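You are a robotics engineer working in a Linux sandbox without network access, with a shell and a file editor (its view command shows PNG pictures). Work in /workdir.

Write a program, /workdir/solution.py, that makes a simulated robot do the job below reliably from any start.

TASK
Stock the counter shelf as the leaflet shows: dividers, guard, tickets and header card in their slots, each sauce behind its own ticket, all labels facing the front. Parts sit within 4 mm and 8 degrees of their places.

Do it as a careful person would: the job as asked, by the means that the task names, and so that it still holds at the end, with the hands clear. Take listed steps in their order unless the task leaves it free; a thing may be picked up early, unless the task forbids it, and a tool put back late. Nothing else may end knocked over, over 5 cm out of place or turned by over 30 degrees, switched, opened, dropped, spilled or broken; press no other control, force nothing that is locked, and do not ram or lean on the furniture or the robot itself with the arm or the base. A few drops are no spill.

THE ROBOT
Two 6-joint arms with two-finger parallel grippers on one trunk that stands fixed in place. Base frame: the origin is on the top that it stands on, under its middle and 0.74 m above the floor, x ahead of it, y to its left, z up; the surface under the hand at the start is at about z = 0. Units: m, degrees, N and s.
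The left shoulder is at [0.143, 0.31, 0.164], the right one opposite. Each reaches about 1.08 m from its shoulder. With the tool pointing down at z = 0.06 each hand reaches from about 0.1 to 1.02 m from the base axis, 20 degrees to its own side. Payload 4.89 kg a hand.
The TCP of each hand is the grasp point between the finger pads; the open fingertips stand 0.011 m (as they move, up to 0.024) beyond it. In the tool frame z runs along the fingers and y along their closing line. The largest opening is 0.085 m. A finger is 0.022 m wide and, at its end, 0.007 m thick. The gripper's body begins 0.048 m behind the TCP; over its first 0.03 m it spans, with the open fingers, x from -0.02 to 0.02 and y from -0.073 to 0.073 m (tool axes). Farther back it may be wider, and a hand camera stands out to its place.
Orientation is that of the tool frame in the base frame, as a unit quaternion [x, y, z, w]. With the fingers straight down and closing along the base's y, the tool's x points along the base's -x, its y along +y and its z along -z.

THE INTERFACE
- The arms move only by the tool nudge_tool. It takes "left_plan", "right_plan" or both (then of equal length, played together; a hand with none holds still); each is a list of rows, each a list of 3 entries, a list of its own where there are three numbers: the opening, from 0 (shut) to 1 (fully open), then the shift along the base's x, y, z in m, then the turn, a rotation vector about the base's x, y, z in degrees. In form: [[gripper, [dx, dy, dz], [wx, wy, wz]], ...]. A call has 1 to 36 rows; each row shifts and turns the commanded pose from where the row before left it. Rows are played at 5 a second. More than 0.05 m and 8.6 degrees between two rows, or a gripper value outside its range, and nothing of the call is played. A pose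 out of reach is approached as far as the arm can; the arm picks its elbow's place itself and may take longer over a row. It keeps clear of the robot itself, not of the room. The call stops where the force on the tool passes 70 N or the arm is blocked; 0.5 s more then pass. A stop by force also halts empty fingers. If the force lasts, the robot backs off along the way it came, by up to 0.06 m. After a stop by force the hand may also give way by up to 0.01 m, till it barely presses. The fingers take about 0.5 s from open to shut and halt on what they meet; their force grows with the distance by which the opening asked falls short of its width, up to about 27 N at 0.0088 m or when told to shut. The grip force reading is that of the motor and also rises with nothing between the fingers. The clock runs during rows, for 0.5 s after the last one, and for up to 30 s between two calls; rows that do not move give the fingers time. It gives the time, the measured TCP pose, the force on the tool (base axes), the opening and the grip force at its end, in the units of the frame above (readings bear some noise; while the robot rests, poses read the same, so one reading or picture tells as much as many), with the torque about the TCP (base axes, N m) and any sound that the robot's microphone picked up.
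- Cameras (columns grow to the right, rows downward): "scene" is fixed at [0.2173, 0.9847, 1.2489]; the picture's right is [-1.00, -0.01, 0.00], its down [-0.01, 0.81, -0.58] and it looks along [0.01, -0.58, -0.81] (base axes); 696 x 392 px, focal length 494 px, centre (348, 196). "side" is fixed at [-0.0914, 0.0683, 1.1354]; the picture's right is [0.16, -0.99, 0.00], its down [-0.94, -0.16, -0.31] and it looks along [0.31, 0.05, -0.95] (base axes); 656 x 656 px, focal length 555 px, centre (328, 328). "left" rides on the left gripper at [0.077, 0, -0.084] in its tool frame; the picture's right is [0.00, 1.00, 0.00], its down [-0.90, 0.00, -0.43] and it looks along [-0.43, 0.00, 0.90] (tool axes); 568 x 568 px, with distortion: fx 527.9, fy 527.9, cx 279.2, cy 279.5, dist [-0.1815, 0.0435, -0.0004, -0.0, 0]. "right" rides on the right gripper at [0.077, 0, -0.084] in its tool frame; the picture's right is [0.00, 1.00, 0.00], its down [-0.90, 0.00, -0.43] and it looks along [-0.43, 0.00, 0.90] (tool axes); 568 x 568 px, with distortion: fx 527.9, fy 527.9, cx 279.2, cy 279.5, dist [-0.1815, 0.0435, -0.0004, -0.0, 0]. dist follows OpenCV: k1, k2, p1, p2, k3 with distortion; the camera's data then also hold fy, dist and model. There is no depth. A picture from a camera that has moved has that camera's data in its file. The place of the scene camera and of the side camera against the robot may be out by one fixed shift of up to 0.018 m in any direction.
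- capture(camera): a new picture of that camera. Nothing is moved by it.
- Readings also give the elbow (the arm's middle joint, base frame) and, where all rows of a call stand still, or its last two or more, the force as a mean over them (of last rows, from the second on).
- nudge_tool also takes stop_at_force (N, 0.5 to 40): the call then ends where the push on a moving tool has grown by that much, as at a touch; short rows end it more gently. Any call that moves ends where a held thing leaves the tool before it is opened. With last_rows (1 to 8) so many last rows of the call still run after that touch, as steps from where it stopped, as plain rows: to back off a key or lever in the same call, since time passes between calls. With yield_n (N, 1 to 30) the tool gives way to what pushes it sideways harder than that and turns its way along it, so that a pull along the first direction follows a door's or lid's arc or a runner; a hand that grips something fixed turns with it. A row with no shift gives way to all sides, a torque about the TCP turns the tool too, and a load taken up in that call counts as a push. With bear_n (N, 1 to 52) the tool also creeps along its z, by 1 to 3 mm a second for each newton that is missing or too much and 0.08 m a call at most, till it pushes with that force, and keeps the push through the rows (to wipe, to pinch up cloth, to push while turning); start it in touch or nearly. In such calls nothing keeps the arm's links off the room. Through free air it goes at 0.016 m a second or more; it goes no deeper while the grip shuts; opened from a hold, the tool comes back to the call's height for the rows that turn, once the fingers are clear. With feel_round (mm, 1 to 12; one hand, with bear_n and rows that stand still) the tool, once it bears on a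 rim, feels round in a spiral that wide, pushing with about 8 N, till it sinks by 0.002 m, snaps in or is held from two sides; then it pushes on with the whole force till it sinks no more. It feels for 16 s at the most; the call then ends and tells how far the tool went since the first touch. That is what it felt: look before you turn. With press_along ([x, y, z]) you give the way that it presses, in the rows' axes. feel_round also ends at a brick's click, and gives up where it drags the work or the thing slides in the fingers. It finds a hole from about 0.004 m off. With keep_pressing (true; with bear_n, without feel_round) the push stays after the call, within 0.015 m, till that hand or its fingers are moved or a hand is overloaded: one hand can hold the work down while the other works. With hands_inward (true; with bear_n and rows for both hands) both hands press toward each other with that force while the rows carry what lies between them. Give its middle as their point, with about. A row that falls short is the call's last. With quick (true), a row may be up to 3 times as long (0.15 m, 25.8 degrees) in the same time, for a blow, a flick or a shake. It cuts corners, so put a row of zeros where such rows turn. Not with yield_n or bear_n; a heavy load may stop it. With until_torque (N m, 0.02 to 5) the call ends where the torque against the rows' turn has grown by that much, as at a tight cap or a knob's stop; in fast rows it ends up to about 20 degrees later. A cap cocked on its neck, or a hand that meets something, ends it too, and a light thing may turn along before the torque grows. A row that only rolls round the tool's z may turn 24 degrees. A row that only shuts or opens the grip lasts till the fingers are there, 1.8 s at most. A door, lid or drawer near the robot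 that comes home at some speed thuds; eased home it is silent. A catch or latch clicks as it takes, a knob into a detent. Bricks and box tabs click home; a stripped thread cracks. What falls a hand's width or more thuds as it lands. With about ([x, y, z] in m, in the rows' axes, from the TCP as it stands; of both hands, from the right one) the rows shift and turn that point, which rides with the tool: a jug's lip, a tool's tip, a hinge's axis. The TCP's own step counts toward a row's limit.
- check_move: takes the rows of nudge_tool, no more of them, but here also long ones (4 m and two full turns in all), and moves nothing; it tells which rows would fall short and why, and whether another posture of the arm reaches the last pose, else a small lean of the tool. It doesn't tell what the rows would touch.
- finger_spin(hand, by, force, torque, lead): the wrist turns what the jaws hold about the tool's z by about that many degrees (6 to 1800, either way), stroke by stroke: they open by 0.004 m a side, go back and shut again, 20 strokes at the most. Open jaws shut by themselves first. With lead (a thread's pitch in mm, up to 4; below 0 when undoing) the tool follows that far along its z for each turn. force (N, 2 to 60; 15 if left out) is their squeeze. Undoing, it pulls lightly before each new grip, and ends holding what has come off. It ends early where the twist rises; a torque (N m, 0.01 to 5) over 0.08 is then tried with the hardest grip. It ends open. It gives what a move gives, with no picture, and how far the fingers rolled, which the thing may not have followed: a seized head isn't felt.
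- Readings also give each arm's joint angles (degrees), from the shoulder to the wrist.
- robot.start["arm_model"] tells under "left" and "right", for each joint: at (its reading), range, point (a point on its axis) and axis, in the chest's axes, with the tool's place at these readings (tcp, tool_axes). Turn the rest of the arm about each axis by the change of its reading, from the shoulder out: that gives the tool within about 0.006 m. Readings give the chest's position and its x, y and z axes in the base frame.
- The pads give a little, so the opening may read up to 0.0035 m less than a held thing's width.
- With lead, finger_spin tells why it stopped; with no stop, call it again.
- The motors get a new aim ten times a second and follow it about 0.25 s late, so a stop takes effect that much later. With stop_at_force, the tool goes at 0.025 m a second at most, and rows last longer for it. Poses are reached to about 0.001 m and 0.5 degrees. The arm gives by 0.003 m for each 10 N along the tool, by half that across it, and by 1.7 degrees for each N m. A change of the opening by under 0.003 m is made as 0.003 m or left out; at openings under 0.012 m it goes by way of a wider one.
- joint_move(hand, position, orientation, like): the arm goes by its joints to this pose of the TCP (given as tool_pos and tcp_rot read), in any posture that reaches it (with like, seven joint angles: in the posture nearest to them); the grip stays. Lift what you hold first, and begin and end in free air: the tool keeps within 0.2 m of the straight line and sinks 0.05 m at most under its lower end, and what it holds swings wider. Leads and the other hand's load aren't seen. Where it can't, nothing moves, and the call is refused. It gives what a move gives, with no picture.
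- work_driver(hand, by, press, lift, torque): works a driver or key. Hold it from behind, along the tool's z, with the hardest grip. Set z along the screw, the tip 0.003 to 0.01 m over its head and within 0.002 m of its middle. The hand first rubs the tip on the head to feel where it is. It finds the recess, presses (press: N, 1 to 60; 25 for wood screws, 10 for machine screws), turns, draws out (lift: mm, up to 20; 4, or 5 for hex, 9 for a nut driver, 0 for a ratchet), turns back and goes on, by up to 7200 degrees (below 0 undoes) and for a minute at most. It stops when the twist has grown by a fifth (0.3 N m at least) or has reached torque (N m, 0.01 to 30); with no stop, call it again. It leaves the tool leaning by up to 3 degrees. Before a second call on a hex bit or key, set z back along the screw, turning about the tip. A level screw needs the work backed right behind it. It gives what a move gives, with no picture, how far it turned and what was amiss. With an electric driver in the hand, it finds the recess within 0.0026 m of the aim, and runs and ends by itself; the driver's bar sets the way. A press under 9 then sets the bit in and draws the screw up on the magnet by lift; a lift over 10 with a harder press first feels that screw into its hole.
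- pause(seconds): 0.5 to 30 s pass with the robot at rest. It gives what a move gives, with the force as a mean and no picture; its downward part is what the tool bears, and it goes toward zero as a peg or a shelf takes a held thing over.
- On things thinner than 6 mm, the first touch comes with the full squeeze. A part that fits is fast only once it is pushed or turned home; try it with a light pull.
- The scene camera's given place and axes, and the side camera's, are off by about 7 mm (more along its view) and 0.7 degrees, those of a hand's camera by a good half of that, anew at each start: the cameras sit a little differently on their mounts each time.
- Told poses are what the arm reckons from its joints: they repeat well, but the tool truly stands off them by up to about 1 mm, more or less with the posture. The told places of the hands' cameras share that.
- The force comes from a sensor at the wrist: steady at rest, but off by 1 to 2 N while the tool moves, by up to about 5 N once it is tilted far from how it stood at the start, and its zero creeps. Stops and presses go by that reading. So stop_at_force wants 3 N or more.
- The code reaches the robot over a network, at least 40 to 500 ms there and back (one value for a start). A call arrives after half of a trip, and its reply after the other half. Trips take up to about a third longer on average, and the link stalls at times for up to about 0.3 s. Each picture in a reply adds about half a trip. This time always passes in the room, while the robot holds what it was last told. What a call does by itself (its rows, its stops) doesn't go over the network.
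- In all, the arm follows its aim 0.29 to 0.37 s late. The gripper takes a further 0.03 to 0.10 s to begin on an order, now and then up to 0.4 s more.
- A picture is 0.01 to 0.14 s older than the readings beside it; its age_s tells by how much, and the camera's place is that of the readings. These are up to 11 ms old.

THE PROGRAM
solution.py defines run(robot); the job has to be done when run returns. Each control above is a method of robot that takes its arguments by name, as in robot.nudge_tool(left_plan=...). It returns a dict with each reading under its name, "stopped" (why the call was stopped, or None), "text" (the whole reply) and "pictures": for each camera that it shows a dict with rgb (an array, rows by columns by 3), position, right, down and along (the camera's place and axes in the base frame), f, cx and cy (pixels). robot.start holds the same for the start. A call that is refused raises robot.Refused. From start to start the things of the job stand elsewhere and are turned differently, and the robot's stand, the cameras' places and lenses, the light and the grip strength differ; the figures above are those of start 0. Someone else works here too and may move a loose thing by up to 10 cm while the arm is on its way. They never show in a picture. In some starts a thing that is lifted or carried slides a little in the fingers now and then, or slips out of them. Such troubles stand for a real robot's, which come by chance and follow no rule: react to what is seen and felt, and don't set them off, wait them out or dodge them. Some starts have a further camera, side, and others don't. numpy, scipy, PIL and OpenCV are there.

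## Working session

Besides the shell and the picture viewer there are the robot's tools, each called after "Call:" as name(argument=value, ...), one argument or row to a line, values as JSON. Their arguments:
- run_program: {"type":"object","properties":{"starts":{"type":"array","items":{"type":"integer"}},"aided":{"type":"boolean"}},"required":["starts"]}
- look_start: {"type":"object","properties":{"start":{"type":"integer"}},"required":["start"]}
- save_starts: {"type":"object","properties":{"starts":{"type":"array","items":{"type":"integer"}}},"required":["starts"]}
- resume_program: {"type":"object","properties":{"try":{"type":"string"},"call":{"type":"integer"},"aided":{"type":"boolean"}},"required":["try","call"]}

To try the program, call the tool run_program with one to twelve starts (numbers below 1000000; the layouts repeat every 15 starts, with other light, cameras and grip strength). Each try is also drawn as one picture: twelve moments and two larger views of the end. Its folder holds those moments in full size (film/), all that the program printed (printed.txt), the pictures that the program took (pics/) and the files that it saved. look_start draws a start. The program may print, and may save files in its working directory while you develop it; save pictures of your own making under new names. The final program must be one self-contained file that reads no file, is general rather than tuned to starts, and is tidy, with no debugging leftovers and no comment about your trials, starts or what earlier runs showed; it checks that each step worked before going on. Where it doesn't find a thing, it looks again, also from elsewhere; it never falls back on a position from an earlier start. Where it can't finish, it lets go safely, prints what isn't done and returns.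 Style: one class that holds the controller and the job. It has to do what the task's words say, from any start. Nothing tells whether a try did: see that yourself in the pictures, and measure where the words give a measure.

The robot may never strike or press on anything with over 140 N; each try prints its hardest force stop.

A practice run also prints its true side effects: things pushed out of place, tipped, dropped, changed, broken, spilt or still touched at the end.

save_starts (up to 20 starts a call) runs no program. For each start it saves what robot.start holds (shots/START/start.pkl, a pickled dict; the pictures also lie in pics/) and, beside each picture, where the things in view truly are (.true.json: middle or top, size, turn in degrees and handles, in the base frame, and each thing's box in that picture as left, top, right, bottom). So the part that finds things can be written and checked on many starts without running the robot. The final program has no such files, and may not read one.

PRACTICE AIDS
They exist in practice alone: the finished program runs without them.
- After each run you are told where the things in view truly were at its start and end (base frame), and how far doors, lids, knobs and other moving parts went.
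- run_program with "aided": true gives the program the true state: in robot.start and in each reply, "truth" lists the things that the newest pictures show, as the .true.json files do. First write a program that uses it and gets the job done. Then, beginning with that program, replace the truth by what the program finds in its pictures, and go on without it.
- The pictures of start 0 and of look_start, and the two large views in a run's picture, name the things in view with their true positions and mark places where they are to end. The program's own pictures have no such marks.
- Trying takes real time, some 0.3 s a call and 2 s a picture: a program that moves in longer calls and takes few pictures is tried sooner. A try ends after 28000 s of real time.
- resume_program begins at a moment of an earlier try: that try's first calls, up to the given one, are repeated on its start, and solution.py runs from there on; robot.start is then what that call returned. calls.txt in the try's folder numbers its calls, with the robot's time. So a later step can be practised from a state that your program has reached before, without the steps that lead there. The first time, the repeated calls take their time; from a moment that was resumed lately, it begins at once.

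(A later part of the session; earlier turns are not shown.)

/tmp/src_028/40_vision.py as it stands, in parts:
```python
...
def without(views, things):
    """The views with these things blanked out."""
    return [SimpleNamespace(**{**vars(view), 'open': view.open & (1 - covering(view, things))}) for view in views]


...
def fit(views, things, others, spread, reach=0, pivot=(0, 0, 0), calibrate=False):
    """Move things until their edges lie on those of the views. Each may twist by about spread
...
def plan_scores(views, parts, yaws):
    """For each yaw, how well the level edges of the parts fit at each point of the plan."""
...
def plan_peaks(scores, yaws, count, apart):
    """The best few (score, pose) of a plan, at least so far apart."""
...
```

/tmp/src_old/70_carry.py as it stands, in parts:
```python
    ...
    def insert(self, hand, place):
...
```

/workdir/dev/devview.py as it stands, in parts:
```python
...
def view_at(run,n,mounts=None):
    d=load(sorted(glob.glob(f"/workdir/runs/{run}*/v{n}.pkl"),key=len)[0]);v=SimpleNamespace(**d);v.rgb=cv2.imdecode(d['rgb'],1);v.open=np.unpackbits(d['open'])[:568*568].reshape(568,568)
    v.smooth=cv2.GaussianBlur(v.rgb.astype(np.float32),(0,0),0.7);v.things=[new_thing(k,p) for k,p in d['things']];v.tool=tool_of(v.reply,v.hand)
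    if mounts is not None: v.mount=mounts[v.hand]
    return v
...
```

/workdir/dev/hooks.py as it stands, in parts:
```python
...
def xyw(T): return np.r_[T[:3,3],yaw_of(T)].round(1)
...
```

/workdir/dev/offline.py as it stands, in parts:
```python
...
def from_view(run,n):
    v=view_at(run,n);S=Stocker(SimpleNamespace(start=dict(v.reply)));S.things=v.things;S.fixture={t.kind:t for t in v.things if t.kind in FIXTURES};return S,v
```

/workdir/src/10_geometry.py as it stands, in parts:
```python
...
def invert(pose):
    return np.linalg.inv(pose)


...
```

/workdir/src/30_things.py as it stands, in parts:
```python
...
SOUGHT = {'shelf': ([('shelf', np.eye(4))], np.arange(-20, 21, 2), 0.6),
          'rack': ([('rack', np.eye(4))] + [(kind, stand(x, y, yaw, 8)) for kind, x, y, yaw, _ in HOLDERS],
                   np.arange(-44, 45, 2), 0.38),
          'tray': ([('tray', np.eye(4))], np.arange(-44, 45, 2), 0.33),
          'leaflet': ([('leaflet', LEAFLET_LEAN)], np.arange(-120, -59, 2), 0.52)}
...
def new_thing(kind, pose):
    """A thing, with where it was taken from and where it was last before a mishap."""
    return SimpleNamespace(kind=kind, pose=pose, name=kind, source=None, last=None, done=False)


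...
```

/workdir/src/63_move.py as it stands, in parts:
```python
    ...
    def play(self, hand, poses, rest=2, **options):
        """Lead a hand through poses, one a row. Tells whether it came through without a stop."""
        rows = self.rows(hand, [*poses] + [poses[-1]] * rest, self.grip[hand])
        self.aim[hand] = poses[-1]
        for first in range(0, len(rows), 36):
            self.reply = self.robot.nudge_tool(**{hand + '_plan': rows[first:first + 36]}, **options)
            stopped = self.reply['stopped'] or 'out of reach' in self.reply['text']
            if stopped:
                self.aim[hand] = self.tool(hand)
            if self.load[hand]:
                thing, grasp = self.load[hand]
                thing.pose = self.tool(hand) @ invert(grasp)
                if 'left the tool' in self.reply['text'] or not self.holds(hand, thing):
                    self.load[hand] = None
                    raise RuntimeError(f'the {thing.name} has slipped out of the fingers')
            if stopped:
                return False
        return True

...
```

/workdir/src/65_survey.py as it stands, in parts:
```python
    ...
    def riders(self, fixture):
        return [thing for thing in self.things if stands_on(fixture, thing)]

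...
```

```bash
cd /workdir; cat dev/mock.py; echo -----; cat dev/fallen3.py; echo ----; cat dev/offline.py; echo ----; cat dev/show.py; cat dev/lg.py; cat dev/devview.py; cat dev/common.py
```

```text
# planning-only run of the whole job on a layout
import sys;sys.path.insert(0,'/workdir/dev')
from offline import *
class Fake:
    class Refused(Exception): pass
    def check_move(s,**k):
        (n,r),=k.items();assert 1<=len(r)<=36;return {'text':'ok'}
class M(Stocker):
    worst=99;rowsn=0
    def play(s,hand,poses,rest=2,**o):
        s.rowsn+=len(poses)+rest+3
        for a,b in zip([s.aim[hand],*poses],poses):
            m,w=step_between(a,b);assert np.linalg.norm(m)<50 and np.linalg.norm(w)<8.6,(m,w)
        q=joints_for(hand,np.array(poses));assert np.isfinite(q).all()
        s.aim[hand]=poses[-1];put(s,hand,q[-1]);s.reply[hand+'_opening']=max(s.grip[hand],s.w.get(hand,0))/1000
        if s.load[hand]: s.load[hand][0].pose=poses[-1]@invert(s.load[hand][1])
        return True
    def grip_on(s,hand,t,g):
        s.w[hand]=0;Stocker.grip_on(s,hand,t,g);s.w[hand]=(12 if t.kind=='rack' else size_of(t.kind)[1]);s.reply[hand+'_opening']=s.w[hand]/1000
    def park(s,hand):
        try: Stocker.park(s,hand)
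        except RuntimeError:
            st=s.setting(hand);up=s.way_up(hand,s.aim[hand],**st);b=s.last_way[hand]
            print('PARK',hand,s.joints(hand),s.joints(OTHER[hand]),'room up',s.room(hand,up,**st),'goal',s.room(hand,s.parking(hand)[None],**st),'back',s.room(hand,b,**st).round(),b[-1],b[0]);raise
    def holds(s,h,t): return True
    def picture(s,hand): s.rowsn+=3;return SimpleNamespace(tool=s.tool(hand),camera=s.tool(hand)@CAMERA)
    def refit(s,*a): return 1
    def sight(s,hand,least):
        e=(s.tool(OTHER[hand])@CAMERA);t=s.load[hand][0];d=apply(invert(t.pose),e[:3,3]);s.o+=f'({np.linalg.norm(d):.0f},{np.degrees(np.arccos(unit(d)[2])):.0f},{np.degrees(np.arctan2(d[0],abs(d[1]))):.0f}) ';return True
    def seat_plate(s,hand,goal): return s.creep(hand,goal@s.load[hand][1])
    seat_guard=seat_ticket=seat_jar=seat_plate
    def read_label(s,*a): return 9
    def shelf_picture(s,h): return s.picture(h)
    def find_fixture(s,k,v): return s.fixture[k]
    def review_tray(s): s.o+=f'tray{len(s.review("tray",(-135,-45,45,135)))} '
    def deliver(s,p): s.o+=f'{p.thing.name[:3]}:{p.hand[0]}{180-tilt_of(p.grasp):.0f}';Stocker.deliver(s,p)
    def slide_rack(s,p):
        a=s.fixture['rack'].pose;Stocker.slide_rack(s,p);s.o+=f'SLIDE{(xyw(s.fixture["rack"].pose)-xyw(a))[[0,1,3]]} '
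for n in map(int,sys.argv[1:]):
    S,job=world(n);S.__class__=M;S.w={};S.o=f'{n}: ';S.robot=Fake();t0=time.time()
    for t,k in zip(job[5:9],SAUCES): t.name=k+' ticket'
    S.rack_home=S.fixture['rack'].pose
    try:
        for h in HANDS:
            S.park(OTHER[h]);S.o+=str(sum(S.face(h,apply(S.shelf.pose,[-15,y,60]),d,[a],subject=S.shelf) for y,d,a in((0,340,135),(60,215,75),(0,300,0),(-60,215,-75),(0,340,-135))))
        S.o+=' L%d '%len(S.look_round(S.fixture['leaflet'],[135,0,75],260,[90],45));S.o+='R%d '%len(S.review('rack',(-90,0,90,180)))
        for names in STEPS:
            if names[0] in JARS: S.review_tray()
            S.complete(names)
        S.o+=f'I{[apply(invert(S.shelf.pose),v.camera[:3,3]).round().tolist() for v in S.withdraw() or S.look_round(S.shelf,[-20,0,70],330,(50,0,-50),42)]}';S.withdraw()
    except RuntimeError as e: S.o+=f'!!{e}'
    print(S.o.replace('. ',' '),round(time.time()-t0),'s cpu',S.rowsn//5,'s',flush=True)
-----
# offline planning of hand-overs for the plates of run 027, and for jars laid on the tray
from fallen import *
import importlib
src_=open('/workdir/dev/mock.py').read();exec(src_[src_.index('class Fake'):src_.index('for n in map')].replace('def picture','def measure(s,*a): return 1\n    def picture'))
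F={0:((253.9,-360.5,8.8),-110,90),1:((210.8,-276.2,6.6),-105,106),2:((407.9,-345.8,20.5),-15,-91),3:((322.3,-485.9,33),-15,68),4:((253.1,-335.1,15),-64,107),5:((206.9,-266.9,8.8),-64,-90),6:((391.8,-301.2,16.5),25,107),7:((91,-246.7,15),-104,-107),8:((161,-134.6,8.8),-91,-90),9:((251.3,-145.4,20.5),-1,90),10:((206,-244,40),-1,-56),13:((399.9,-258.6,20.5),-16,91),15:((196,-135.3,8.8),-91,-90),17:((253.4,-430.6,8.8),-104,90),18:((245,-346,35),-104,-20),19:((411.7,-400.5,20.5),-15,90),20:((326.4,-547.1,33),-15,69)}
C=list(cases())
for k in map(int,sys.argv[1:]):
    run,name,ns,last=C[k];t0=time.time();S,v=from_view(run,ns[-1]);st=v.state;S.things=st['things'];S.fixture={t.kind:t for t in S.things if t.kind in FIXTURES}
    for t in S.things: t.last=None
    plate=min([t for t in S.things if t.name==name],key=lambda t:np.linalg.norm(t.pose[:3,3]-last[:3]));c,yaw,tilt=F[k]
    plate.pose=stand(c[0],c[1],yaw,c[2])@turn(x=tilt)@shift(z=-size_of(plate.kind)[2]/2)
    S.__class__=M;S.w={};S.o='';S.robot=Fake();S.withdraw()
    if plate.kind=='ticket': S.things=[t for t in S.things if t.kind not in('divider','guard','header')]
    p=S.next_plan([plate])
    if p:
        print(k,name,p.hand,'pinch',None if p.pinch is None else (p.pinch[:3,3].round(),(plate.pose@p.pinch)[:3,2].round(1),xyw(p.meeting)),'grasp',p.grasp[:3,3].round(),round(180-tilt_of(p.grasp)),round(time.time()-t0),'s',end=' ')
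        try: S.deliver(p);print('ok',S.o)
        except RuntimeError as e: print('!!',e)
    else: print(k,name,'no plan',[S.grasp_room(h,plate,plate.pose,pinches_of(plate.kind)).max().round(1) for h in HANDS],round(time.time()-t0))
----
import sys;sys.path.insert(0,'/workdir/dev')
from common import *
setup(globals(),'[0-4]*.py','[6-8]*.py')
_P=places_for(SAUCES);DIVIDER_PLACES=_P['divider'];GUARD_PLACE=_P['guard'][0];HEADER_PLACE=_P['header'][0];TICKET_PLACES=[_P[k+' ticket'][0] for k in SAUCES];JAR_PLACES=[_P[k] for k in SAUCES]
def world(s):
    w=load(f'/workdir/dev/w{s}.pkl');S=Stocker(SimpleNamespace(start=dict(w['last'])));F=w['fix']
    if s==10: F['leaflet']=stand(550,-480,-90)@LEAFLET_LEAN
    S.things=[new_thing(k,p) for k,p in F.items()];S.fixture={t.kind:t for t in S.things};H=F['shelf'];job=[]
    pl=DIVIDER_PLACES+[GUARD_PLACE,HEADER_PLACE]+TICKET_PLACES
    for (k,x,y,a,_),p in zip(HOLDERS,pl):
        t=new_thing(k,F['rack']@stand(x,y,a,8));t.place=H@p;job.append(t)
    J=[]
    for t in w['truth']:
        for k in SAUCES:
            if k in t['name'] and 'small' in t['name']: J.append(new_thing(k,stand(*1000*np.array(t['centre'][:2]),t['yaw'],4)))
    cells=[apply(F['tray'],[x,y,4]) for x in(-78,0,78) for y in(-78,0,78)];free=[c for c in cells if min(np.linalg.norm(c-j.pose[:3,3]) for j in J)>30]
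    oy=[j for j in J if j.kind=='oyster'][0];c=min(free,key=lambda c:apply(invert(F['tray']),c)[1]);J.append(new_thing('oyster',stand(c[0],c[1],77*s,4)))
    for n,k in list(enumerate(SAUCES))[::-1]:
        for j,p in zip([j for j in J if j.kind==k],JAR_PLACES[n]): j.place=H@p;job.append(j)
    S.things+=job
    return S,job
def put(S,h,q):
    T=skeleton(h,q)[3];S.reply[h+'_joint angles']=np.insert(q,2,0);S.reply[h+'_tool_pos']=T[:3,3]/1000;S.reply[h+'_tcp_rot']=Rotation.from_matrix(T[:3,:3]).as_quat()
def from_view(run,n):
    v=view_at(run,n);S=Stocker(SimpleNamespace(start=dict(v.reply)));S.things=v.things;S.fixture={t.kind:t for t in v.things if t.kind in FIXTURES};return S,v
----
# show.py run cols width [-r] n n n   (-r: raw)
import sys;sys.path.insert(0,'/workdir/dev')
from common import *
setup(globals(),'[0-4]*.py')
a=sys.argv[1:];raw='-r' in a;a=[x for x in a if x!='-r'];V=[view_at(a[0],n) for n in a[3:]]
mont([overlay(v,[] if raw else v.things,max(1,int(a[2])/568),not raw) for v in V],'/tmp/m.png',int(a[1]),int(a[2]),a[3:])
# lg.py run start regex_from nlines [exclude regex]
import sys,glob,re
a=sys.argv[1:];L=open(glob.glob(f'/workdir/runs/{a[0]}_start{a[1]}/log.txt')[0]).read().split('\n')
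pat,_,k=a[2].partition('#');i=[i for i,l in enumerate(L) if re.search(pat,l)][int(k or 0)];n=0
for l in L[i:]:
    if len(a)>4 and re.search(a[4],l): continue
    l=re.sub(r'np\.float\d+\(([^)]*)\)',r'\1',l).replace("'stop_at_force'",'sf').replace('stopped in ','').replace(' hand','').replace('approached as far as the arm can','').replace('vs true','~').replace(' price ticket','').replace(' = None','')
    l=re.sub(r' T \[[^]]*\]','',l) if 'play' in l else l
    l=re.sub(r'(?<![\d.])-0\.(?!\d)','0',l);l=re.sub(r'(\d)\.(?!\d)',r'\1',l)
    print(re.sub(r' +',' ',l).replace('[ ','[').replace(' ]',']')[:230]);n+=1
    if n>=int(a[3]): break
def tool_of(L,h):
    T=np.eye(4);T[:3,:3]=Rotation.from_quat(L[h+'_tcp_rot']).as_matrix();T[:3,3]=1000*np.array(L[h+'_tool_pos']);return T
def old_view(f,hand,mounts):
    d=load(f);p=d['pic'];L=d['last'];cam=np.eye(4);cam[:3]=np.c_[p['right'],p['down'],p['along'],1000*np.array(p['position'])]
    v=SimpleNamespace(rgb=p['rgb'],camera=cam,mount=mounts[hand],lens=p['dist'],focal=p['f'],centre=np.array([p['cx'],p['cy']]),hand=hand,truth=d['truth'],last=L)
    v.smooth=cv2.GaussianBlur(v.rgb.astype(np.float32),(0,0),0.7);S=[]
    for h in HANDS:
        for a,b,r in arm_capsules(h,np.delete(L[h+'_joint angles'],2))[:(5 if h==hand else 8)]: S+=[np.r_[c,.85*r] for c in np.linspace(a,b,int(np.linalg.norm(b-a)/25)+1)]
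        H=hand_spheres(round(1000*L[h+'_opening']));H=H[H[:,0]<40] if h==hand else H
        S+=list(np.c_[apply(tool_of(L,h),H[:,:3]),H[:,3]+2.5])
    v.open=open_pixels(v,np.array(S));v.white=np.percentile(v.smooth[v.open>0].mean(1),85)
    return v
def overlay(v,things,sc=1.5,mask=True):
    im=(255*(v.rgb[...,::-1]/255.)**.75).astype(np.uint8)
    if mask: im[v.open==0,1]=np.minimum(im[v.open==0,1].astype(int)+50,255)
    im=cv2.resize(im,None,fx=sc,fy=sc,interpolation=cv2.INTER_CUBIC)
    for t in things:
        P,W=edge_samples(t.kind,apply(invert(t.pose),eye_of(v)[:3,3]));P=apply(t.pose,P)
        for q in project(v,P[in_sight(v,P,[o for o in things if o is not t])]): cv2.circle(im,tuple(np.rint(((q+.5)*sc-.5)*8).astype(int)),6,(0,0,255) if t.kind not in('hot pot','header') else (255,255,0),-1,cv2.LINE_AA,3)
    return im[::-1,::-1].copy()
def xyw(T): return np.r_[T[:3,3],yaw_of(T)].round(1)
def view_at(run,n,mounts=None):
    d=load(sorted(glob.glob(f"/workdir/runs/{run}*/v{n}.pkl"),key=len)[0]);v=SimpleNamespace(**d);v.rgb=cv2.imdecode(d['rgb'],1);v.open=np.unpackbits(d['open'])[:568*568].reshape(568,568)
    v.smooth=cv2.GaussianBlur(v.rgb.astype(np.float32),(0,0),0.7);v.things=[new_thing(k,p) for k,p in d['things']];v.tool=tool_of(v.reply,v.hand)
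    if mounts is not None: v.mount=mounts[v.hand]
    return v
def tilt_of(pose): return np.degrees(np.arccos(np.clip(pose[2,2],-1,1)))
import sys,glob,pickle,time;sys.path.insert(0,'/workdir/dev')
from mont import mont
def src(*pats): return '\n\n'.join(open(f).read() for f in sorted(sum((glob.glob('/workdir/src/'+p) for p in pats),[])))
def load(p): return pickle.load(open(p,'rb'))
def survey_dir(s): return [d for r in('009','010','011') for d in glob.glob(f'/workdir/runs/{r}_start{s}')][0]
def setup(g,*pats):
    exec(src(*pats),g); g['np'].set_printoptions(precision=2,suppress=True,linewidth=170)
    exec(open('/workdir/dev/devview.py').read(),g)
```

```bash
cd /workdir; for d in runs/02[0-6]_* runs/028*; do n=$(grep -c 'slipped' $d/printed.txt 2>/dev/null); if [ "$n" != "0" ] && [ -n "$n" ]; then echo "$d: $(grep -h 'Trouble\|Not done' $d/printed.txt | tr '\n' ' ' | sed 's/Trouble: the //g; s/has slipped out of the fingers/SLIP/g' | cut -c1-200)"; if [ -f $d/log.txt ]; then grep -B0 'left the tool' $d/log.txt | cut -c1-60; fi; fi; done
```

```text
runs/020_start12: 
 play r n55 t428 [410.  -32.1 248.3] err [ -79.6 -426.2  -59
--
 play r n70 t569 [269.  -51.6 153. ] err [  69.1 -455.5   29
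runs/022_start15: divider SLIP. guard SLIP. 
 play r n26 t304 [283.1 119.4 120.1] err [ -20.8 -271.8   60
--
 play l n5 t554 [ 216.3 -305.4   65.9] err [-0.7 -0.2 -0.2] 
runs/022_start23: divider SLIP. divider SLIP. 
 play r n31 t192 [332.8  48.  121.2] err [  40.1 -435.    34
--
 play l n27 t333 [332.5 -28.  119.9] err [  43.3 -311.3   64
runs/022_start24: header SLIP. 
 play r n41 t377 [410.1 -30.3 248.8] err [-100.5 -409.2  -59
runs/023_start17: Trouble: made-up trouble with divider. Trouble: made-up trouble with header. Trouble: made-up trouble with guard. guard SLIP. Trouble: made-up trouble with ticket. Trouble: cannot find the peanut tick
 play l n5 t843 [ 183.8 -318.4   66. ] err [ 0.3  0.3 -0. ] 
runs/024_start30: divider is not where it was. oyster SLIP. oyster SLIP. hot pot is not where it was. peanut SLIP. 
 play l n35 t1121 [261.4   4.6 220.4] err [ 83.1 363.1  11.3
--
 play l n54 t1826 [319.1 232.8 194.6] err [ 28.3 309.8   5. 
runs/024_start36: divider is not where it was. hot pot is not where it was. sesame SLIP. sesame SLIP. peanut is not where it was. 
 play l n68 t1757 [366.6   7.6 194.9] err [-56.5 327.1  15.6
--
 play r n27 t1850 [366.5   7.7 195.5] err [-52.9 340.4  31.1
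runs/025_start37: header is not where it was. header SLIP. Trouble: cannot find the header. Not done: header, guard, peanut ticket, peanut, sesame ticket, sesame, hot pot ticket, hot pot, oyster ticket, oyster. 
 play r n56 t433 [ 409.3 -130.5  259.3] err [  11.5 -237.8  
runs/025_start40: divider SLIP. 
 play r n37 t206 [330.8 -54.  131.3] err [  39.8 -412.8   25
runs/025_start41: sesame SLIP. Trouble: cannot get the sesame into its place. Not done: sesame. 
 play r n28 t1097 [367.3  59.5 206.4] err [-116.2  347.    2
runs/025_start42: divider SLIP. 
 play r n28 t276 [332.5 -29.1 131.9] err [  72.5 -334.7   15
runs/026_start50: guard SLIP. sesame ticket SLIP. 
 play r n5 t454 [ 382.6 -485.2   65.7] err [-0.2  0.4  1. ] 
--
 play r n38 t624 [236.3   4.1 106.4] err [  24.8 -426.   101
runs/026_start52: guard SLIP. hot pot SLIP. 
 play r n5 t442 [ 303.4 -547.9   65.9] err [-0.6 -0.1  1.3] 
--
 play l n31 t1098 [ 364.6 -165.6  222.2] err [-184.   302.3 
runs/026_start53: hot pot SLIP. 
 play l n27 t1100 [309.5 -67.5 221.5] err [-83.5 319.6  30.5
runs/026_start54: peanut ticket SLIP. left arm cannot get out of the way. left arm cannot get out of the way. Not done: peanut ticket, peanut, sesame, hot pot ticket, hot pot, oyster ticket, oyster. 
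 play l n31 t578 [236.3  92.3 107.9] err [ -59.3 -458.7   55
runs/026_start59: oyster ticket SLIP. Trouble: cannot find the oyster ticket. Not done: peanut, sesame, hot pot, oyster ticket, oyster. 
 play r n29 t819 [237.  -44.7 105.6] err [   2.5 -212.5   66
runs/028_start62: peanut SLIP. Trouble: cannot find the peanut. Not done: peanut. 
```

```bash
cd /workdir; python3 dev/lg.py 032 12 '> deliver' 150 'face|^pic|< refit' | cut -c1-200
```

```text
> deliver divider right tilt 0 at [0 0 46] t 475.4 call 1
 play r n1 t479 [376.9 -527.8 307.7] err [-1.4 0 0.3] [0.09 -0.31 0.14] F [0.1 0.2 -0.6] op 14.3 
 play r n34 t487 [390.1 -412.1 118.4] err [-0.7 0.1 0.8] [-0.65 0.03 -0.15] F [0 -0.1 -0.2] op 14.3 
< measure [v0] divider = 0.91 [389.6 -413.5 8.1 -14.9] ~ [-2.4 -1.4 0.1] yaw 0.1 tilt 0/0.2
 play r n5 t490 [389.6 -413.2 94.4] err [-1.2 0.1 0.7] [-0.38 -0.09 -0.08] F [-0.1 -0.1 -0.2] op 14.3 {sf: 8} 
 play r n9 t493 [389.6 -413.3 54.4] err [-1 0.2 1.8] [-0.38 -0.09 -0.08] F [0.3 0.1 -0.2] op 14.3 {sf: 6} 
 play r n1 t495 [389.6 -413.3 54.4] err [-1 0.2 1.8] [-0.38 -0.09 -0.08] F [0.1 0.1 -0.4] op 2.8 
 play r n5 t498 [389.6 -413.3 74.4] err [-0.9 0.3 1.6] [-0.38 -0.09 -0.08] F [-0.1 0.3 -1.3] op 2.8 {sf: 15} 
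 play r n32 t500 [329.9 44.6 133] err [58.4 -457.8 60] [-0.53 -0.02 -14.84] F [0 0 -0.7] op 0.0 row 7 (right): the held thing left the tool 
!! deliver the divider has slipped out of the fingers
> recover divider t 500.2 call 11
> withdraw t 500.2 call 11
 play r n1 t502 [388.3 -413.2 193] err [0.1 0 -0.1] [0.01 0.11 0] F [0 0.2 -0.8] op 12.1 
 play r n10 t506 [388.3 -413.2 241] err [-0.3 0.1 -0.2] [0.01 0.11 0] F [-0.2 0.2 -0.8] op 12.1 {sf: 12} 
 play r n27 t513 [-99 -290 687.8] err [0 -0.3 0.1] [0.16 0.01 -0.02] F [0.1 0.5 -0.7] op 12.1 
> review_rack t 512.9 call 15
 play r n1 t516 [-99 -290 687.8] err [0 -0.2 0] [0.09 -0.07 -0.02] F [0.2 0.2 -0.7] op 84.9 
 play r n33 t524 [365.7 -328.5 245] err [0 -0.1 -0.3] [-0.15 0.18 0.2] F [0.4 0.5 0] op 84.9 
 play r n22 t531 [275.1 -381.4 245] err [0.5 0.1 -0.6] [0.01 0.17 -0.09] F [0.1 0.7 -0.1] op 84.9 
 play r n4 t534 [275.1 -381.4 245] err [0.5 0.1 -0.6] [0.01 0.17 -0.09] F [0.4 0.5 -0.2] op 84.9 
 play r n33 t543 [421 -399.9 245] err [-0.2 0.4 -0.8] [0.12 -0.08 -0.03] F [-0.1 0.3 -0.4] op 84.9 
 play r n14 t551 [383.6 -260.4 377.4] err [0.1 0.1 0] [0 0.15 -0.05] F [0.1 0.4 -0.2] op 84.9 
 play r n20 t558 [221.2 -328.5 377.4] err [-0.1 0.1 0.3] [-0.36 0.09 0.19] F [0.4 0.3 -0.2] op 84.9 
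 play r n4 t561 [221.2 -328.5 377.4] err [-0.1 0.1 0.3] [-0.36 0.09 0.19] F [0.4 0.5 -0.4] op 84.9 
 play r n29 t569 [491.4 -399.6 377.4] err [0.1 0.1 -0.4] [0.12 0.04 0.2] F [-0.2 0.6 -0.2] op 84.9 
< measure [v5,v6,v7,v8] divider = 0.78 [389.4 -415.1 8.1 -14.8] ~ [-1.6 -1.9 0.1] yaw 0.2 tilt 0/0.5
< measure [v5,v6,v7,v8] divider = 0.89 [401.9 -370.7 21.3 -14.9] ~ [-0.9 -2.5 -0.2] yaw 0.1 tilt 90/91.0
< measure [v5,v6,v7,v8] divider = 0.82 [414.6 -322.9 8.1 -14.9] ~ [-1.4 -1.7 0.1] yaw 0.1 tilt 0/0.6
< measure [v5,v6,v7,v8] guard = 0.76 [321.1 -499.4 8.3 -15] ~ [-1.9 -2.3 -0.2] yaw 0.0 tilt 0/0.4
< measure [v5,v6,v7,v8] header = 0.95 [331.2 -453.7 19.7 -14.8] ~ [-1.8 -2.4 0.4] yaw 0.2 tilt 69/68.6
< measure [v5,v6,v7,v8] peanut ticket = 0.80 [218.4 -363.2 8 -104.9] ~ [-1.3 -2.1 0] yaw 0.1 tilt 0/2.1 peanut butter
< measure [v5,v6,v7,v8] sesame ticket = 0.99 [272.5 -368.9 9.2 -109.6] ~ [-1.3 -2.2 0.1] yaw 0.4 tilt 90/90.3 sesame paste
< measure [v5,v6,v7,v8] hot pot ticket = 0.92 [227.3 -281.5 11.6 -104.8] ~ [-1.3 -1.6 0] yaw 0.2 tilt 105/106.3 hot pot dip
< measure [v5,v6,v7,v8] oyster ticket = 0.77 [298 -303.3 7.9 -105.1] ~ [-1 -2.3 -0.1] yaw -0.1 tilt 0/0.1 oyster sauce
< review_rack = [] 
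 rack [319.8 -498.6 0 -15.3] 
 divider [389.4 -415.1 8.1 -14.8] ~ [-1.6 -1.9 0.1] yaw 0.2 tilt 0/0.5
 divider [401.9 -370.7 21.3 -14.9] ~ [-0.9 -2.5 -0.2] yaw 0.1 tilt 90/91.0
 divider [414.6 -322.9 8.1 -14.9] ~ [-1.4 -1.7 0.1] yaw 0.1 tilt 0/0.6
 guard [321.1 -499.4 8.3 -15] ~ [-1.9 -2.3 -0.2] yaw 0.0 tilt 0/0.4
 header [331.2 -453.7 19.7 -14.8] ~ [-1.8 -2.4 0.4] yaw 0.2 tilt 69/68.6
 peanut ticket [218.4 -363.2 8 -104.9] ~ [-1.3 -2.1 0] yaw 0.1 tilt 0/2.1 peanut butter
 sesame ticket [272.5 -368.9 9.2 -109.6] ~ [-1.3 -2.2 0.1] yaw 0.4 tilt 90/90.3 sesame paste
 hot pot ticket [227.3 -281.5 11.6 -104.8] ~ [-1.3 -1.6 0] yaw 0.2 tilt 105/106.3 hot pot dip
 oyster ticket [298 -303.3 7.9 -105.1] ~ [-1 -2.3 -0.1] yaw -0.1 tilt 0/0.1 oyster sauce
 play r n43 t586 [-99 -290 687.8] err [-0.1 0.3 0.4] [0.16 0.01 0.14] F [-0.2 0.5 -0.8] op 84.9 
> deliver divider left tilt 0 at [0 0 46] t 585.5 call 44
 play l n1 t588 [-99 290 687.8] err [0.2 -1 -0.2] [0.09 0.07 -0.23] F [0.2 0.2 -1] op 14.3 
 play l n46 t600 [389.6 -414.3 118.4] err [-0.1 -0.3 0.1] [-0.12 0.29 -0.06] F [-0.2 0.8 -0.2] op 14.3 
< measure [v9] divider = 0.89 [391.4 -412.6 8.1 -14.8] ~ [0.5 0.6 0.1] yaw 0.2 tilt 0/0.5
 play l n5 t603 [391.6 -411.9 94.4] err [0.3 -0.3 0] [-0.19 0.3 -0.04] F [0.1 -0.4 -0.1] op 14.3 {sf: 8} 
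 play l n9 t606 [391.5 -412.3 54.4] err [0.2 0.2 0] [-0.19 0.3 -0.04] F [-0.1 0 -0.5] op 14.3 {sf: 6} 
 play l n1 t608 [391.5 -412.3 54.4] err [0.1 0.1 0.1] [-0.32 0.21 -0.03] F [0.3 -0.5 -0.3] op 2.8 
 play l n4 t611 [391.5 -412.3 74.4] err [0.1 0.2 0] [-0.2 0.19 -0.03] F [0.5 -0.3 -1.3] op 2.8 {sf: 15} 
 play l n37 t621 [331 44.6 131.3] err [0.5 0.3 0.3] [-0.44 0.13 -0.25] F [0.5 -0.1 -0.3] op 2.8 
 play r n24 t628 [331.1 -99.8 242.2] err [-0.7 0.3 -0.3] [0.14 0.1 0.03] F [-0.4 0.9 -1] op 84.9 
 finger 0.4
< sight left 0.57 = True [329.1 44 81.4 -0.4] ~ [-0.9 -0.8 0.4] yaw -0.4 tilt 0/0.5 grasp [2.4 0.5 50.2 0 0.2 0]
> seat_plate left [337.9 44.6 49.9 -0.1] t 627.8 call 60
 play l n3 t631 [337.3 45.1 122.1] err [0.1 0.1 0.7] [-0.46 0.06 -0.28] F [-0.1 -0.4 -0.4] op 2.8 {sf: 4} 
 play l n1 t633 [337.1 45.1 119.1] err [0.5 0.1 0.5] [0 0.23 -0.11] F [0.7 -0.7 -0.4] op 2.8 {sf: 4} 
 play l n1 t634 [336.8 45 117.1] err [0.6 0.2 0.4] [0.11 0.06 0.06] F [0.3 -0.2 -1.3] op 2.8 {sf: 4} 
 play l n1 t636 [336.7 44.9 115.1] err [0.7 0.2 0.1] [-0.11 0.24 -0.22] F [-0.4 0.5 -0.4] op 2.8 {sf: 4} 
 play l n1 t637 [336.5 45 113.1] err [0.8 -0.1 0] [0 0.07 -0.05] F [-0.2 0.1 0.2] op 2.8 {sf: 4} 
 play l n13 t640 [336.5 45 94.1] err [0.9 0 6.2] [0 0.18 -0.05] F [0.1 0.7 0.8] op 2.8 {sf: 3} row 11 (left): touch 
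< push_home = True height 0.2
 play l n10 t643 [346.4 45 100.8] err [-5.2 0.2 0.4] [0 0 0] F [0 0.7 -0.9] op 2.8 {sf: 5} row 8 (left): touch 
< seat_plate = True [1 0.2 1.1 0.1 -0.1 0.2]
 play l n1 t645 [341.2 45.2 101.2] err [0 0 -0.1] [0 0 0] F [0.5 0.2 -0.7] op 13.9 
 play l n7 t648 [341.2 45.2 136.2] err [0 -0.1 -0.2] [0 0 0] F [0.6 0.2 -0.9] op 13.9 {sf: 8} 
< check_place divider = True done True [0.6 0 0.5 0.6 -0.1 0] ~ [-0.5 -1.7 0.4] yaw -0.1 tilt 0/0.6
 play r n24 t655 [-99 -290 687.8] err [-0.8 -0.3 -0.2] [0.06 0.25 -0.34] F [0.5 0.1 -0.5] op 85.3 
 play l n8 t658 [341.2 45.2 172.2] err [-0.2 -0.1 0] [0 0 0] F [-0.2 0.5 -0.7] op 13.9 {sf: 12} 
> deliver divider left tilt 0 at [0 0 46] t 657.8 call 74
 play l n30 t666 [414.8 -322.1 118.5] err [-0.1 0 -0.3] [-0.2 0.18 -0.06] F [0.4 0.2 0.3] op 13.9 
< measure [v13] divider = 0.90 [416.3 -320.5 8.1 -14.9] ~ [0.4 -0.3 0.1] yaw 0.1 tilt 0/0.6
 play l n5 t669 [416.6 -319.7 94.5] err [0.7 -0.1 -0.1] [-0.18 0.18 -0.02] F [0 -0.3 -0.8] op 13.9 {sf: 8} 
 play l n8 t672 [416.5 -320.1 54.5] err [0.1 -0.3 0.1] [-0.18 0.18 -0.02] F [0.8 -0.4 0.1] op 13.9 {sf: 6} 
 play l n1 t674 [416.5 -320.1 54.5] err [0.1 -0.2 0.2] [-0.18 0.18 -0.02] F [1.2 0.2 0] op 2.8 
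 play l n5 t677 [416.5 -320.1 74.5] err [-0.1 0.1 -0.6] [-0.18 0.18 -0.02] F [0.6 -0.1 -1.6] op 2.8 {sf: 15} 
 play l n27 t684 [331 -31.4 131.5] err [-0.3 -0.3 -0.6] [-0.33 0.02 -0.25] F [-0.1 0 -1.1] op 2.8 
 play r n37 t694 [330.3 -176.3 241.3] err [-0.8 0.7 0.2] [-0.01 0.26 0.08] F [-0.4 1 -0.7] op 84.9 
 finger 0.5
< sight left 0.57 = True [329.1 -32.9 84.4 -0.4] ~ [-1 -0.8 0.4] yaw -0.4 tilt 0/0.4 grasp [1.8 1 46.6 0 0.3 0]
> seat_plate left [337.8 -31.4 49.9 -0.1] t 694.1 call 88
 play l n3 t697 [336.5 -30.4 118.5] err [0.1 -0.2 -0.4] [-0.32 -0.21 -0.27] F [0.4 0.3 -1] op 2.8 {sf: 4} 
 play l n1 t699 [336.5 -30.3 115.5] err [0.3 -0.4 -1] [-0.3 0.04 0.04] F [0 0.3 -0.7] op 2.8 {sf: 4} 
 play l n1 t700 [336.2 -30 113.5] err [-0.3 -0.4 0] [0.3 0.06 -0.23] F [0.9 -0.4 -0.6] op 2.8 {sf: 4} 
 play l n1 t702 [336.9 -30 111.5] err [-0.2 -0.7 0] [-0.14 -0.15 0.08] F [0.2 -0.7 -0.7] op 2.8 {sf: 4} 
 play l n1 t704 [336.7 -29.8 109.5] err [-0.2 0 -0.4] [-0.23 0.1 -0.19] F [0.4 0.1 -0.6] op 2.8 {sf: 4} 
 play l n13 t707 [336.7 -29.8 91] err [0 -0.6 6] [-0.23 -0.01 -0.19] F [-0.2 0.2 -0.5] op 2.8 {sf: 3} row 11 (left): touch 
< push_home = True height 0.5
 play l n10 t709 [345.7 -30.4 97.5] err [-5.4 0.5 -0.5] [0 0.11 0] F [-0.5 -0.5 -0.5] op 2.8 {sf: 5} row 8 (left): touch 
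< seat_plate = True [0.5 0.5 0.5 -0.1 0.2 -0.3]
 play l n1 t711 [340.3 -29.9 97] err [0 -0.1 0] [0 0 0] F [0.2 -0.3 -0.5] op 13.9 
 play l n8 t714 [340.3 -29.9 132] err [-0.2 0.3 1] [0 0 0] F [0.3 0.4 -0.7] op 13.9 {sf: 8} 
< check_place divider = True done True [0.3 0 0.6 0.4 0.1 0] ~ [-0.8 -1.6 0.6] yaw -0.1 tilt 0/0.4
 play r n23 t721 [-99 -290 687.8] err [-0.2 0.5 0.1] [-0.1 0.24 -0.1] F [0 0.3 -0.5] op 84.9 
 play l n8 t724 [340.3 -29.9 168] err [0.2 -0.2 0.8] [0 0 0] F [0.3 1.1 -0.9] op 13.9 {sf: 12} 
 play l n52 t738 [-99 290 687.8] err [0 0.2 0.6] [-0.01 -0.16 0.1] F [0.4 -0.5 -1.1] op 13.9 
> deliver divider right (array([-52, -23, 24, 0, 127, 127]), array([515 , -25.1, 166.8, -150])) tilt 0 at [0 0 46] t 737.9 call 106
>_over divider right (array([-52, -23, 24, 0, 127, 127]), array([515 , -25.1, 166.8, -150])) tilt 0 at [0 0 46] t 737.9 call 106
 play l n1 t741 [-99 290 687.8] err [0 0.1 0.6] [-0.01 -0.16 0.1] F [0.5 -0.5 -0.9] op 56.1 
 play l n49 t753 [358.7 -333.2 107.9] err [0.9 -0.5 1] [0.25 -0.15 0.04] F [0.2 -0.1 0.2] op 56.1 
< measure [v17] divider = 0.82 [403.8 -368.1 21.9 -15] ~ [1 0.1 0.6] yaw 0.0 tilt 90/90.7
 play l n5 t756 [360.4 -330.9 84.6] err [0.6 0.2 1.3] [0.01 0.05 0] F [-0.2 0.7 -0.8] op 56.1 {sf: 8} 
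 play l n9 t760 [360.3 -331.4 44.6] err [0.4 -0.1 1.6] [0.02 0.17 -0.13] F [0.3 0.5 -0.3] op 56.1 {sf: 6} 
 play l n13 t763 [360.3 -331.5 35.6] err [0.4 0 3.5] [0.12 0.04 0] F [0.2 0.5 -0.4] op 56.1 {sf: 3} row 14 (left): touch 
 play l n1 t765 [360.7 -331.5 40.6] err [0 0.1 -0.3] [-0.11 0.01 0] F [0.6 0.2 -0.8] op 56.1 
 play l n1 t767 [360.7 -331.5 40.6] err [0.2 -0.7 2.9] [-0.48 -0.17 0] F [-0.2 1.1 1.3] op 45.0 row 2 (left): the held thing left the tool 
!!_over the fingers miss the divider
!! deliver the fingers miss the divider
> recover divider t 766.7 call 116
> withdraw t 766.7 call 116
 play l n25 t773 [360.9 -332.2 163.5] err [0 0.2 -0.7] [0.11 -0.01 0] F [0.7 0 -1.2] op 45.0 {sf: 12} 
 play l n54 t787 [-99 290 687.8] err [0.1 -0.1 -0.4] [0.07 -0.09 -0.14] F [-0.2 0 -0.8] op 45.0 
> review_rack t 786.6 call 120
 play r n33 t795 [365.2 -333.1 245] err [0 0.4 0.6] [0.03 -0.27 0.15] F [0 0.6 -0.3] op 84.9 
 play r n22 t802 [274 -385 245] err [0 0.6 0] [0.23 -0.09 -0.16] F [-0.2 0.8 -0.2] op 84.9 
 play r n21 t808 [325.9 -476.1 245] err [-0.4 0.2 0.3] [-0.03 0.27 -0.01] F [-0.2 1.2 -0.8] op 84.9 
 play r n12 t813 [397.7 -457.4 245] err [0 0 0.3] [-0.1 0.3 -0.18] F [0 0 -1.1] op 84.9 
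 play r n49 t829 [383.8 -265.1 377.4] err [-0.3 0.5 0.1] [-0.11 -0.09 0.15] F [-0.3 0 -0.6] op 85.3 
 play r n20 t836 [220.8 -331.5 377.4] err [-0.5 -0.1 0.1] [0.3 -0.21 -0.38] F [0.2 1.2 -0.9] op 84.9 
 play r n28 t844 [307.3 -544.1 377.4] err [0.1 -0.1 -0.5] [0.3 0.23 -0.26] F [-0.4 0.7 -0.9] op 84.9 
 play r n12 t848 [447.2 -507.5 377.4] err [-0.4 -0.5 0] [-0.19 0.09 -0.34] F [-0.2 0.3 -0.9] op 84.9 
 play r n31 t860 [-99 -290 687.8] err [0.1 -0.5 -0.3] [-0.25 0.06 -0.18] F [-0.4 0.8 -0.5] op 84.9 
 play l n1 t862 [-99 290 687.8] err [-0.9 0.4 -0.6] [0.07 -0.09 -0.14] F [0 -0.3 -1.3] op 84.9 
 play l n42 t873 [373.9 -301.4 306.8] err [-0.6 0.6 -1.3] [0.21 -0.13 0.15] F [0 0.1 -0.7] op 84.9 
 play l n21 t880 [242.3 -376.3 306.8] err [-0.2 0 -0.7] [0.33 -0.1 0.07] F [0.9 1.2 -1] op 84.9 
 play l n17 t886 [343.6 -411.7 326.9] err [0.2 0 -1] [-0.11 -0.14 -0.17] F [0.7 0.5 0] op 84.9 
 play l n51 t899 [351.9 -408.3 326.9] err [0.6 1.4 -0.6] [-0.09 -0.1 0.08] F [1.1 0 -1.4] op 84.9 
 play l n62 t918 [-99 290 687.8] err [0.8 1.8 -0.9] [0.15 -0.18 0.02] F [0 0 -1] op 84.9 
 play l n1 t919 [-99 290 687.8] err [0.8 1.8 -1] [0.15 -0.18 0.02] F [0.2 -0.1 -0.8] op 84.9 
 play l n1 t921 [-99 290 687.8] err [0.8 1.8 -1] [0.15 -0.18 0.02] F [0.2 -0.1 -0.8] op 84.9 
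 play r n33 t929 [365.2 -333.1 245] err [-0.4 -0.3 0] [0.09 0.21 -0.18] F [-0.1 0.5 -0.9] op 84.9 
 play r n22 t936 [274 -385 245] err [0.1 0 0.1] [0.36 0.01 -0.29] F [0.3 1 -1] op 84.9 
 play r n21 t942 [325.9 -476.1 245] err [0 -0.9 -0.2] [-0.21 0.14 -0.27] F [-0.2 0.8 -0.7] op 84.9 
 play r n12 t947 [397.7 -457.4 245] err [-0.5 -0.1 0] [-0.23 -0.02 -0.34] F [0 0.7 -1.1] op 84.9 
!! review_rack cannot find the rack again
!! recover cannot find the rack again
 play r n31 t959 [-99 -290 687.8] err [-0.3 0.1 -0.1] [-0.32 -0.03 -0.02] F [0.3 0.5 -1] op 84.9 
> deliver sesame ticket right (array([0, 22, 20, 69, -69, 69]), array([560 , 148.4, 170.2, 0])) tilt 0 at [0 0 52] t 959.0 call 183
>_over sesame ticket right (array([0, 22, 20, 69, -69, 69]), array([560 , 148.4, 170.2, 0])) tilt 0 at [0 0 52] t 959.0 call 183
 play l n1 t962 [-98.2 291.8 686.8] err [0 -0.1 0] [0 0 0] F [0.3 -0.1 -0.6] op 63.5 
 play l n48 t974 [253.4 -361.9 95.3] err [0.1 -0.5 0.3] [-0.17 -0.02 -0.18] F [-0.1 0.2 -0.3] op 63.5 
< measure [v34] sesame ticket = 0.76 [274.7 -369.1 9.5 -109.8] ~ [0.9 0.7 0.3] yaw 0.2 tilt 90/90.4 sesame paste
 play l n5 t977 [255.6 -362 71.5] err [0 -0.6 -0.1] [-0.2 0.02 -0.06] F [0.9 0.5 -0.7] op 63.5 {sf: 8} 
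 play l n8 t980 [255.8 -362.2 31.5] err [-0.1 -0.3 0.1] [-0.2 0.02 -0.06] F [0.2 1 -0.5] op 63.5 {sf: 6} 
 play l n13 t983 [255.9 -362.2 22.5] err [-0.5 -0.3 3.7] [-0.09 0 -0.06] F [-0.2 0.5 0.4] op 63.5 {sf: 3} row 11 (left): touch 
 play l n1 t984 [255.4 -362.5 28.1] err [-0.1 -0.1 0.3] [-0.11 0.02 0] F [0.3 0.3 -0.3] op 63.5 
```

```bash
cd /workdir; grep -n '^pic' runs/032_start12/log.txt | awk '{print $2,$3,$5}' | tr '\n' ';'; cat > /tmp/t1.py <<'E'
import sys;sys.path.insert(0,'/workdir/dev')
from offline import *
for ns in ((18,19,20,21),(22,23,24,25),(26,27,28,29),(5,6,7,8)):
    S,v=from_view('032_start12',ns[-1]);V=[view_at('032_start12',n) for n in ns];rack=S.fixture['rack']
    others=[f for f in S.fixture.values() if f.kind!='rack']
    for name,parts in(('all',SOUGHT['rack'][0]),('bare',SOUGHT['rack'][0][:1]),('riders',[(t.kind,invert(rack.pose)@t.pose) for t in [rack]+S.riders(rack)])):
        sc=plan_scores(without(V,others),parts,SOUGHT['rack'][1]);o=[]
        for s,p in plan_peaks(sc,SOUGHT['rack'][1],2,60):
            t=new_thing('rack',p);(c,m),=fit(V,[t],others,[8,8,0,0,0,2],16);(c2,m2),=fit(V,[t],others+S.riders(rack),[1,1,0,0,0,.2],0);o.append((round(s,2),xyw(t.pose),c,round(m,2),c2,round(m2,2)))
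        print(ns[0],name,*o)
print(xyw(rack.pose))
E
python3 /tmp/t1.py; python3 dev/show.py 032_start12 2 500 17 18 20 23
```

```text
0 right 487.1;1 right 523.8;2 right 530.6;3 right 533.7;4 right 542.6;5 right 551.3;6 right 557.7;7 right 560.8;8 right 568.9;9 left 600.2;10 left 627.8;11 right 627.8;12 right 647.7;13 left 666.3;14 left 694.1;15 right 694.1;16 right 714.2;17 left 753.4;18 right 795.0;19 right 801.8;20 right 808.3;21 right 813.0;22 right 829.4;23 right 835.7;24 right 843.6;25 right 848.4;26 left 873.4;27 left 879.9;28 left 885.6;29 left 899.0;30 right 929.0;31 right 935.7;32 right 942.2;33 right 946.9;34 left 973.8;35 right 1019.6;36 right 1026.3;37 right 1032.9;38 right 1037.6;39 right 1053.3;40 right 1059.7;41 right 1067.6;42 right 1072.3;43 left 1096.6;44 left 1103.1;45 left 1108.7;46 left 1125.4;47 right 1151.9;48 right 1158.6;49 right 1165.1;50 right 1169.8;51 left 1195.5;52 right 1237.0;53 right 1241.8;54 right 1246.6;55 right 1252.2;56 right 1259.0;57 right 1265.5;58 right 1270.2;59 right 1286.7;60 right 1293.0;61 right 1301.0;62 right 1305.7;63 left 1330.8;64 left 1337.3;65 left 1343.0;66 left 1359.5;67 right 1387.2;68 right 1397.0;69 right 1403.6;70 right 1408.3;18 all (0.32, array([ 319.7, -501.1,    0. ,  -15.4]), 4066, np.float32(0.35), 2376, np.float32(0.54)) (0.18, array([ 322.5, -444. ,    0. ,  -21.9]), 3938, np.float32(0.17), 3320, np.float32(0.17))
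18 bare (0.32, array([ 319.7, -501.1,    0. ,  -15.4]), 4066, np.float32(0.35), 2375, np.float32(0.54)) (0.24, array([ 353.1, -455.1,    0. ,  -15. ]), 3973, np.float32(0.18), 3453, np.float32(0.18))
18 riders (0.38, array([ 319.7, -501.1,    0. ,  -15.4]), 4066, np.float32(0.35), 2375, np.float32(0.54)) (0.17, array([ 353.7, -459.1,    0. ,  -17.3]), 3970, np.float32(0.15), 3372, np.float32(0.15))
22 all (0.31, array([ 320.7, -499.6,    0. ,  -14.9]), 4170, np.float32(0.36), 2501, np.float32(0.52)) (0.18, array([ 324.4, -560.7,    0. ,   -7.6]), 4127, np.float32(0.17), 2884, np.float32(0.2))
22 bare (0.33, array([ 318.6, -501.1,    0. ,  -15.6]), 4182, np.float32(0.4), 2482, np.float32(0.59)) (0.23, array([ 352.4, -456.4,    0. ,  -19.1]), 4141, np.float32(0.17), 3629, np.float32(0.16))
22 riders (0.4, array([ 318.6, -501.1,    0. ,  -15.6]), 4182, np.float32(0.4), 2482, np.float32(0.59)) (0.17, array([ 340.5, -450.8,    0. ,  -17.3]), 4180, np.float32(0.18), 3679, np.float32(0.19))
26 all (0.35, array([ 326.4, -496.7,    0. ,  -14.4]), 4163, np.float32(0.33), 2675, np.float32(0.47)) (0.18, array([ 381.1, -511.9,   -0. ,  -14.7]), 4112, np.float32(0.17), 2912, np.float32(0.19))
26 bare (0.35, array([ 323.2, -499.8,    0. ,  -15.2]), 4165, np.float32(0.37), 2541, np.float32(0.56)) (0.22, array([ 382.9, -464.7,    0. ,  -15. ]), 4143, np.float32(0.18), 3629, np.float32(0.19))
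26 riders (0.38, array([ 322.9, -499.7,    0. ,  -15.3]), 4165, np.float32(0.38), 2542, np.float32(0.55)) (0.19, array([ 361.1, -454.7,    0. ,  -15. ]), 4125, np.float32(0.2), 3809, np.float32(0.22))
5 all (0.36, array([ 320. , -498.6,   -0. ,  -15.3]), 4208, np.float32(0.41), 1884, np.float32(0.63)) (0.21, array([ 377.4, -510.8,   -0. ,  -15.1]), 4161, np.float32(0.23), 2350, np.float32(0.26))
5 bare (0.34, array([ 320.2, -498.6,   -0. ,  -15.2]), 4208, np.float32(0.41), 1878, np.float32(0.64)) (0.28, array([ 375.7, -463.2,   -0. ,  -18.9]), 4184, np.float32(0.19), 3095, np.float32(0.16))
5 riders (0.43, array([ 320.1, -498.6,   -0. ,  -15.3]), 4208, np.float32(0.41), 1883, np.float32(0.63)) (0.2, array([ 379.8, -514.8,   -0. ,  -15.5]), 4124, np.float32(0.24), 2190, np.float32(0.29))
[ 322.  -494.5    0.   -14.7]
```

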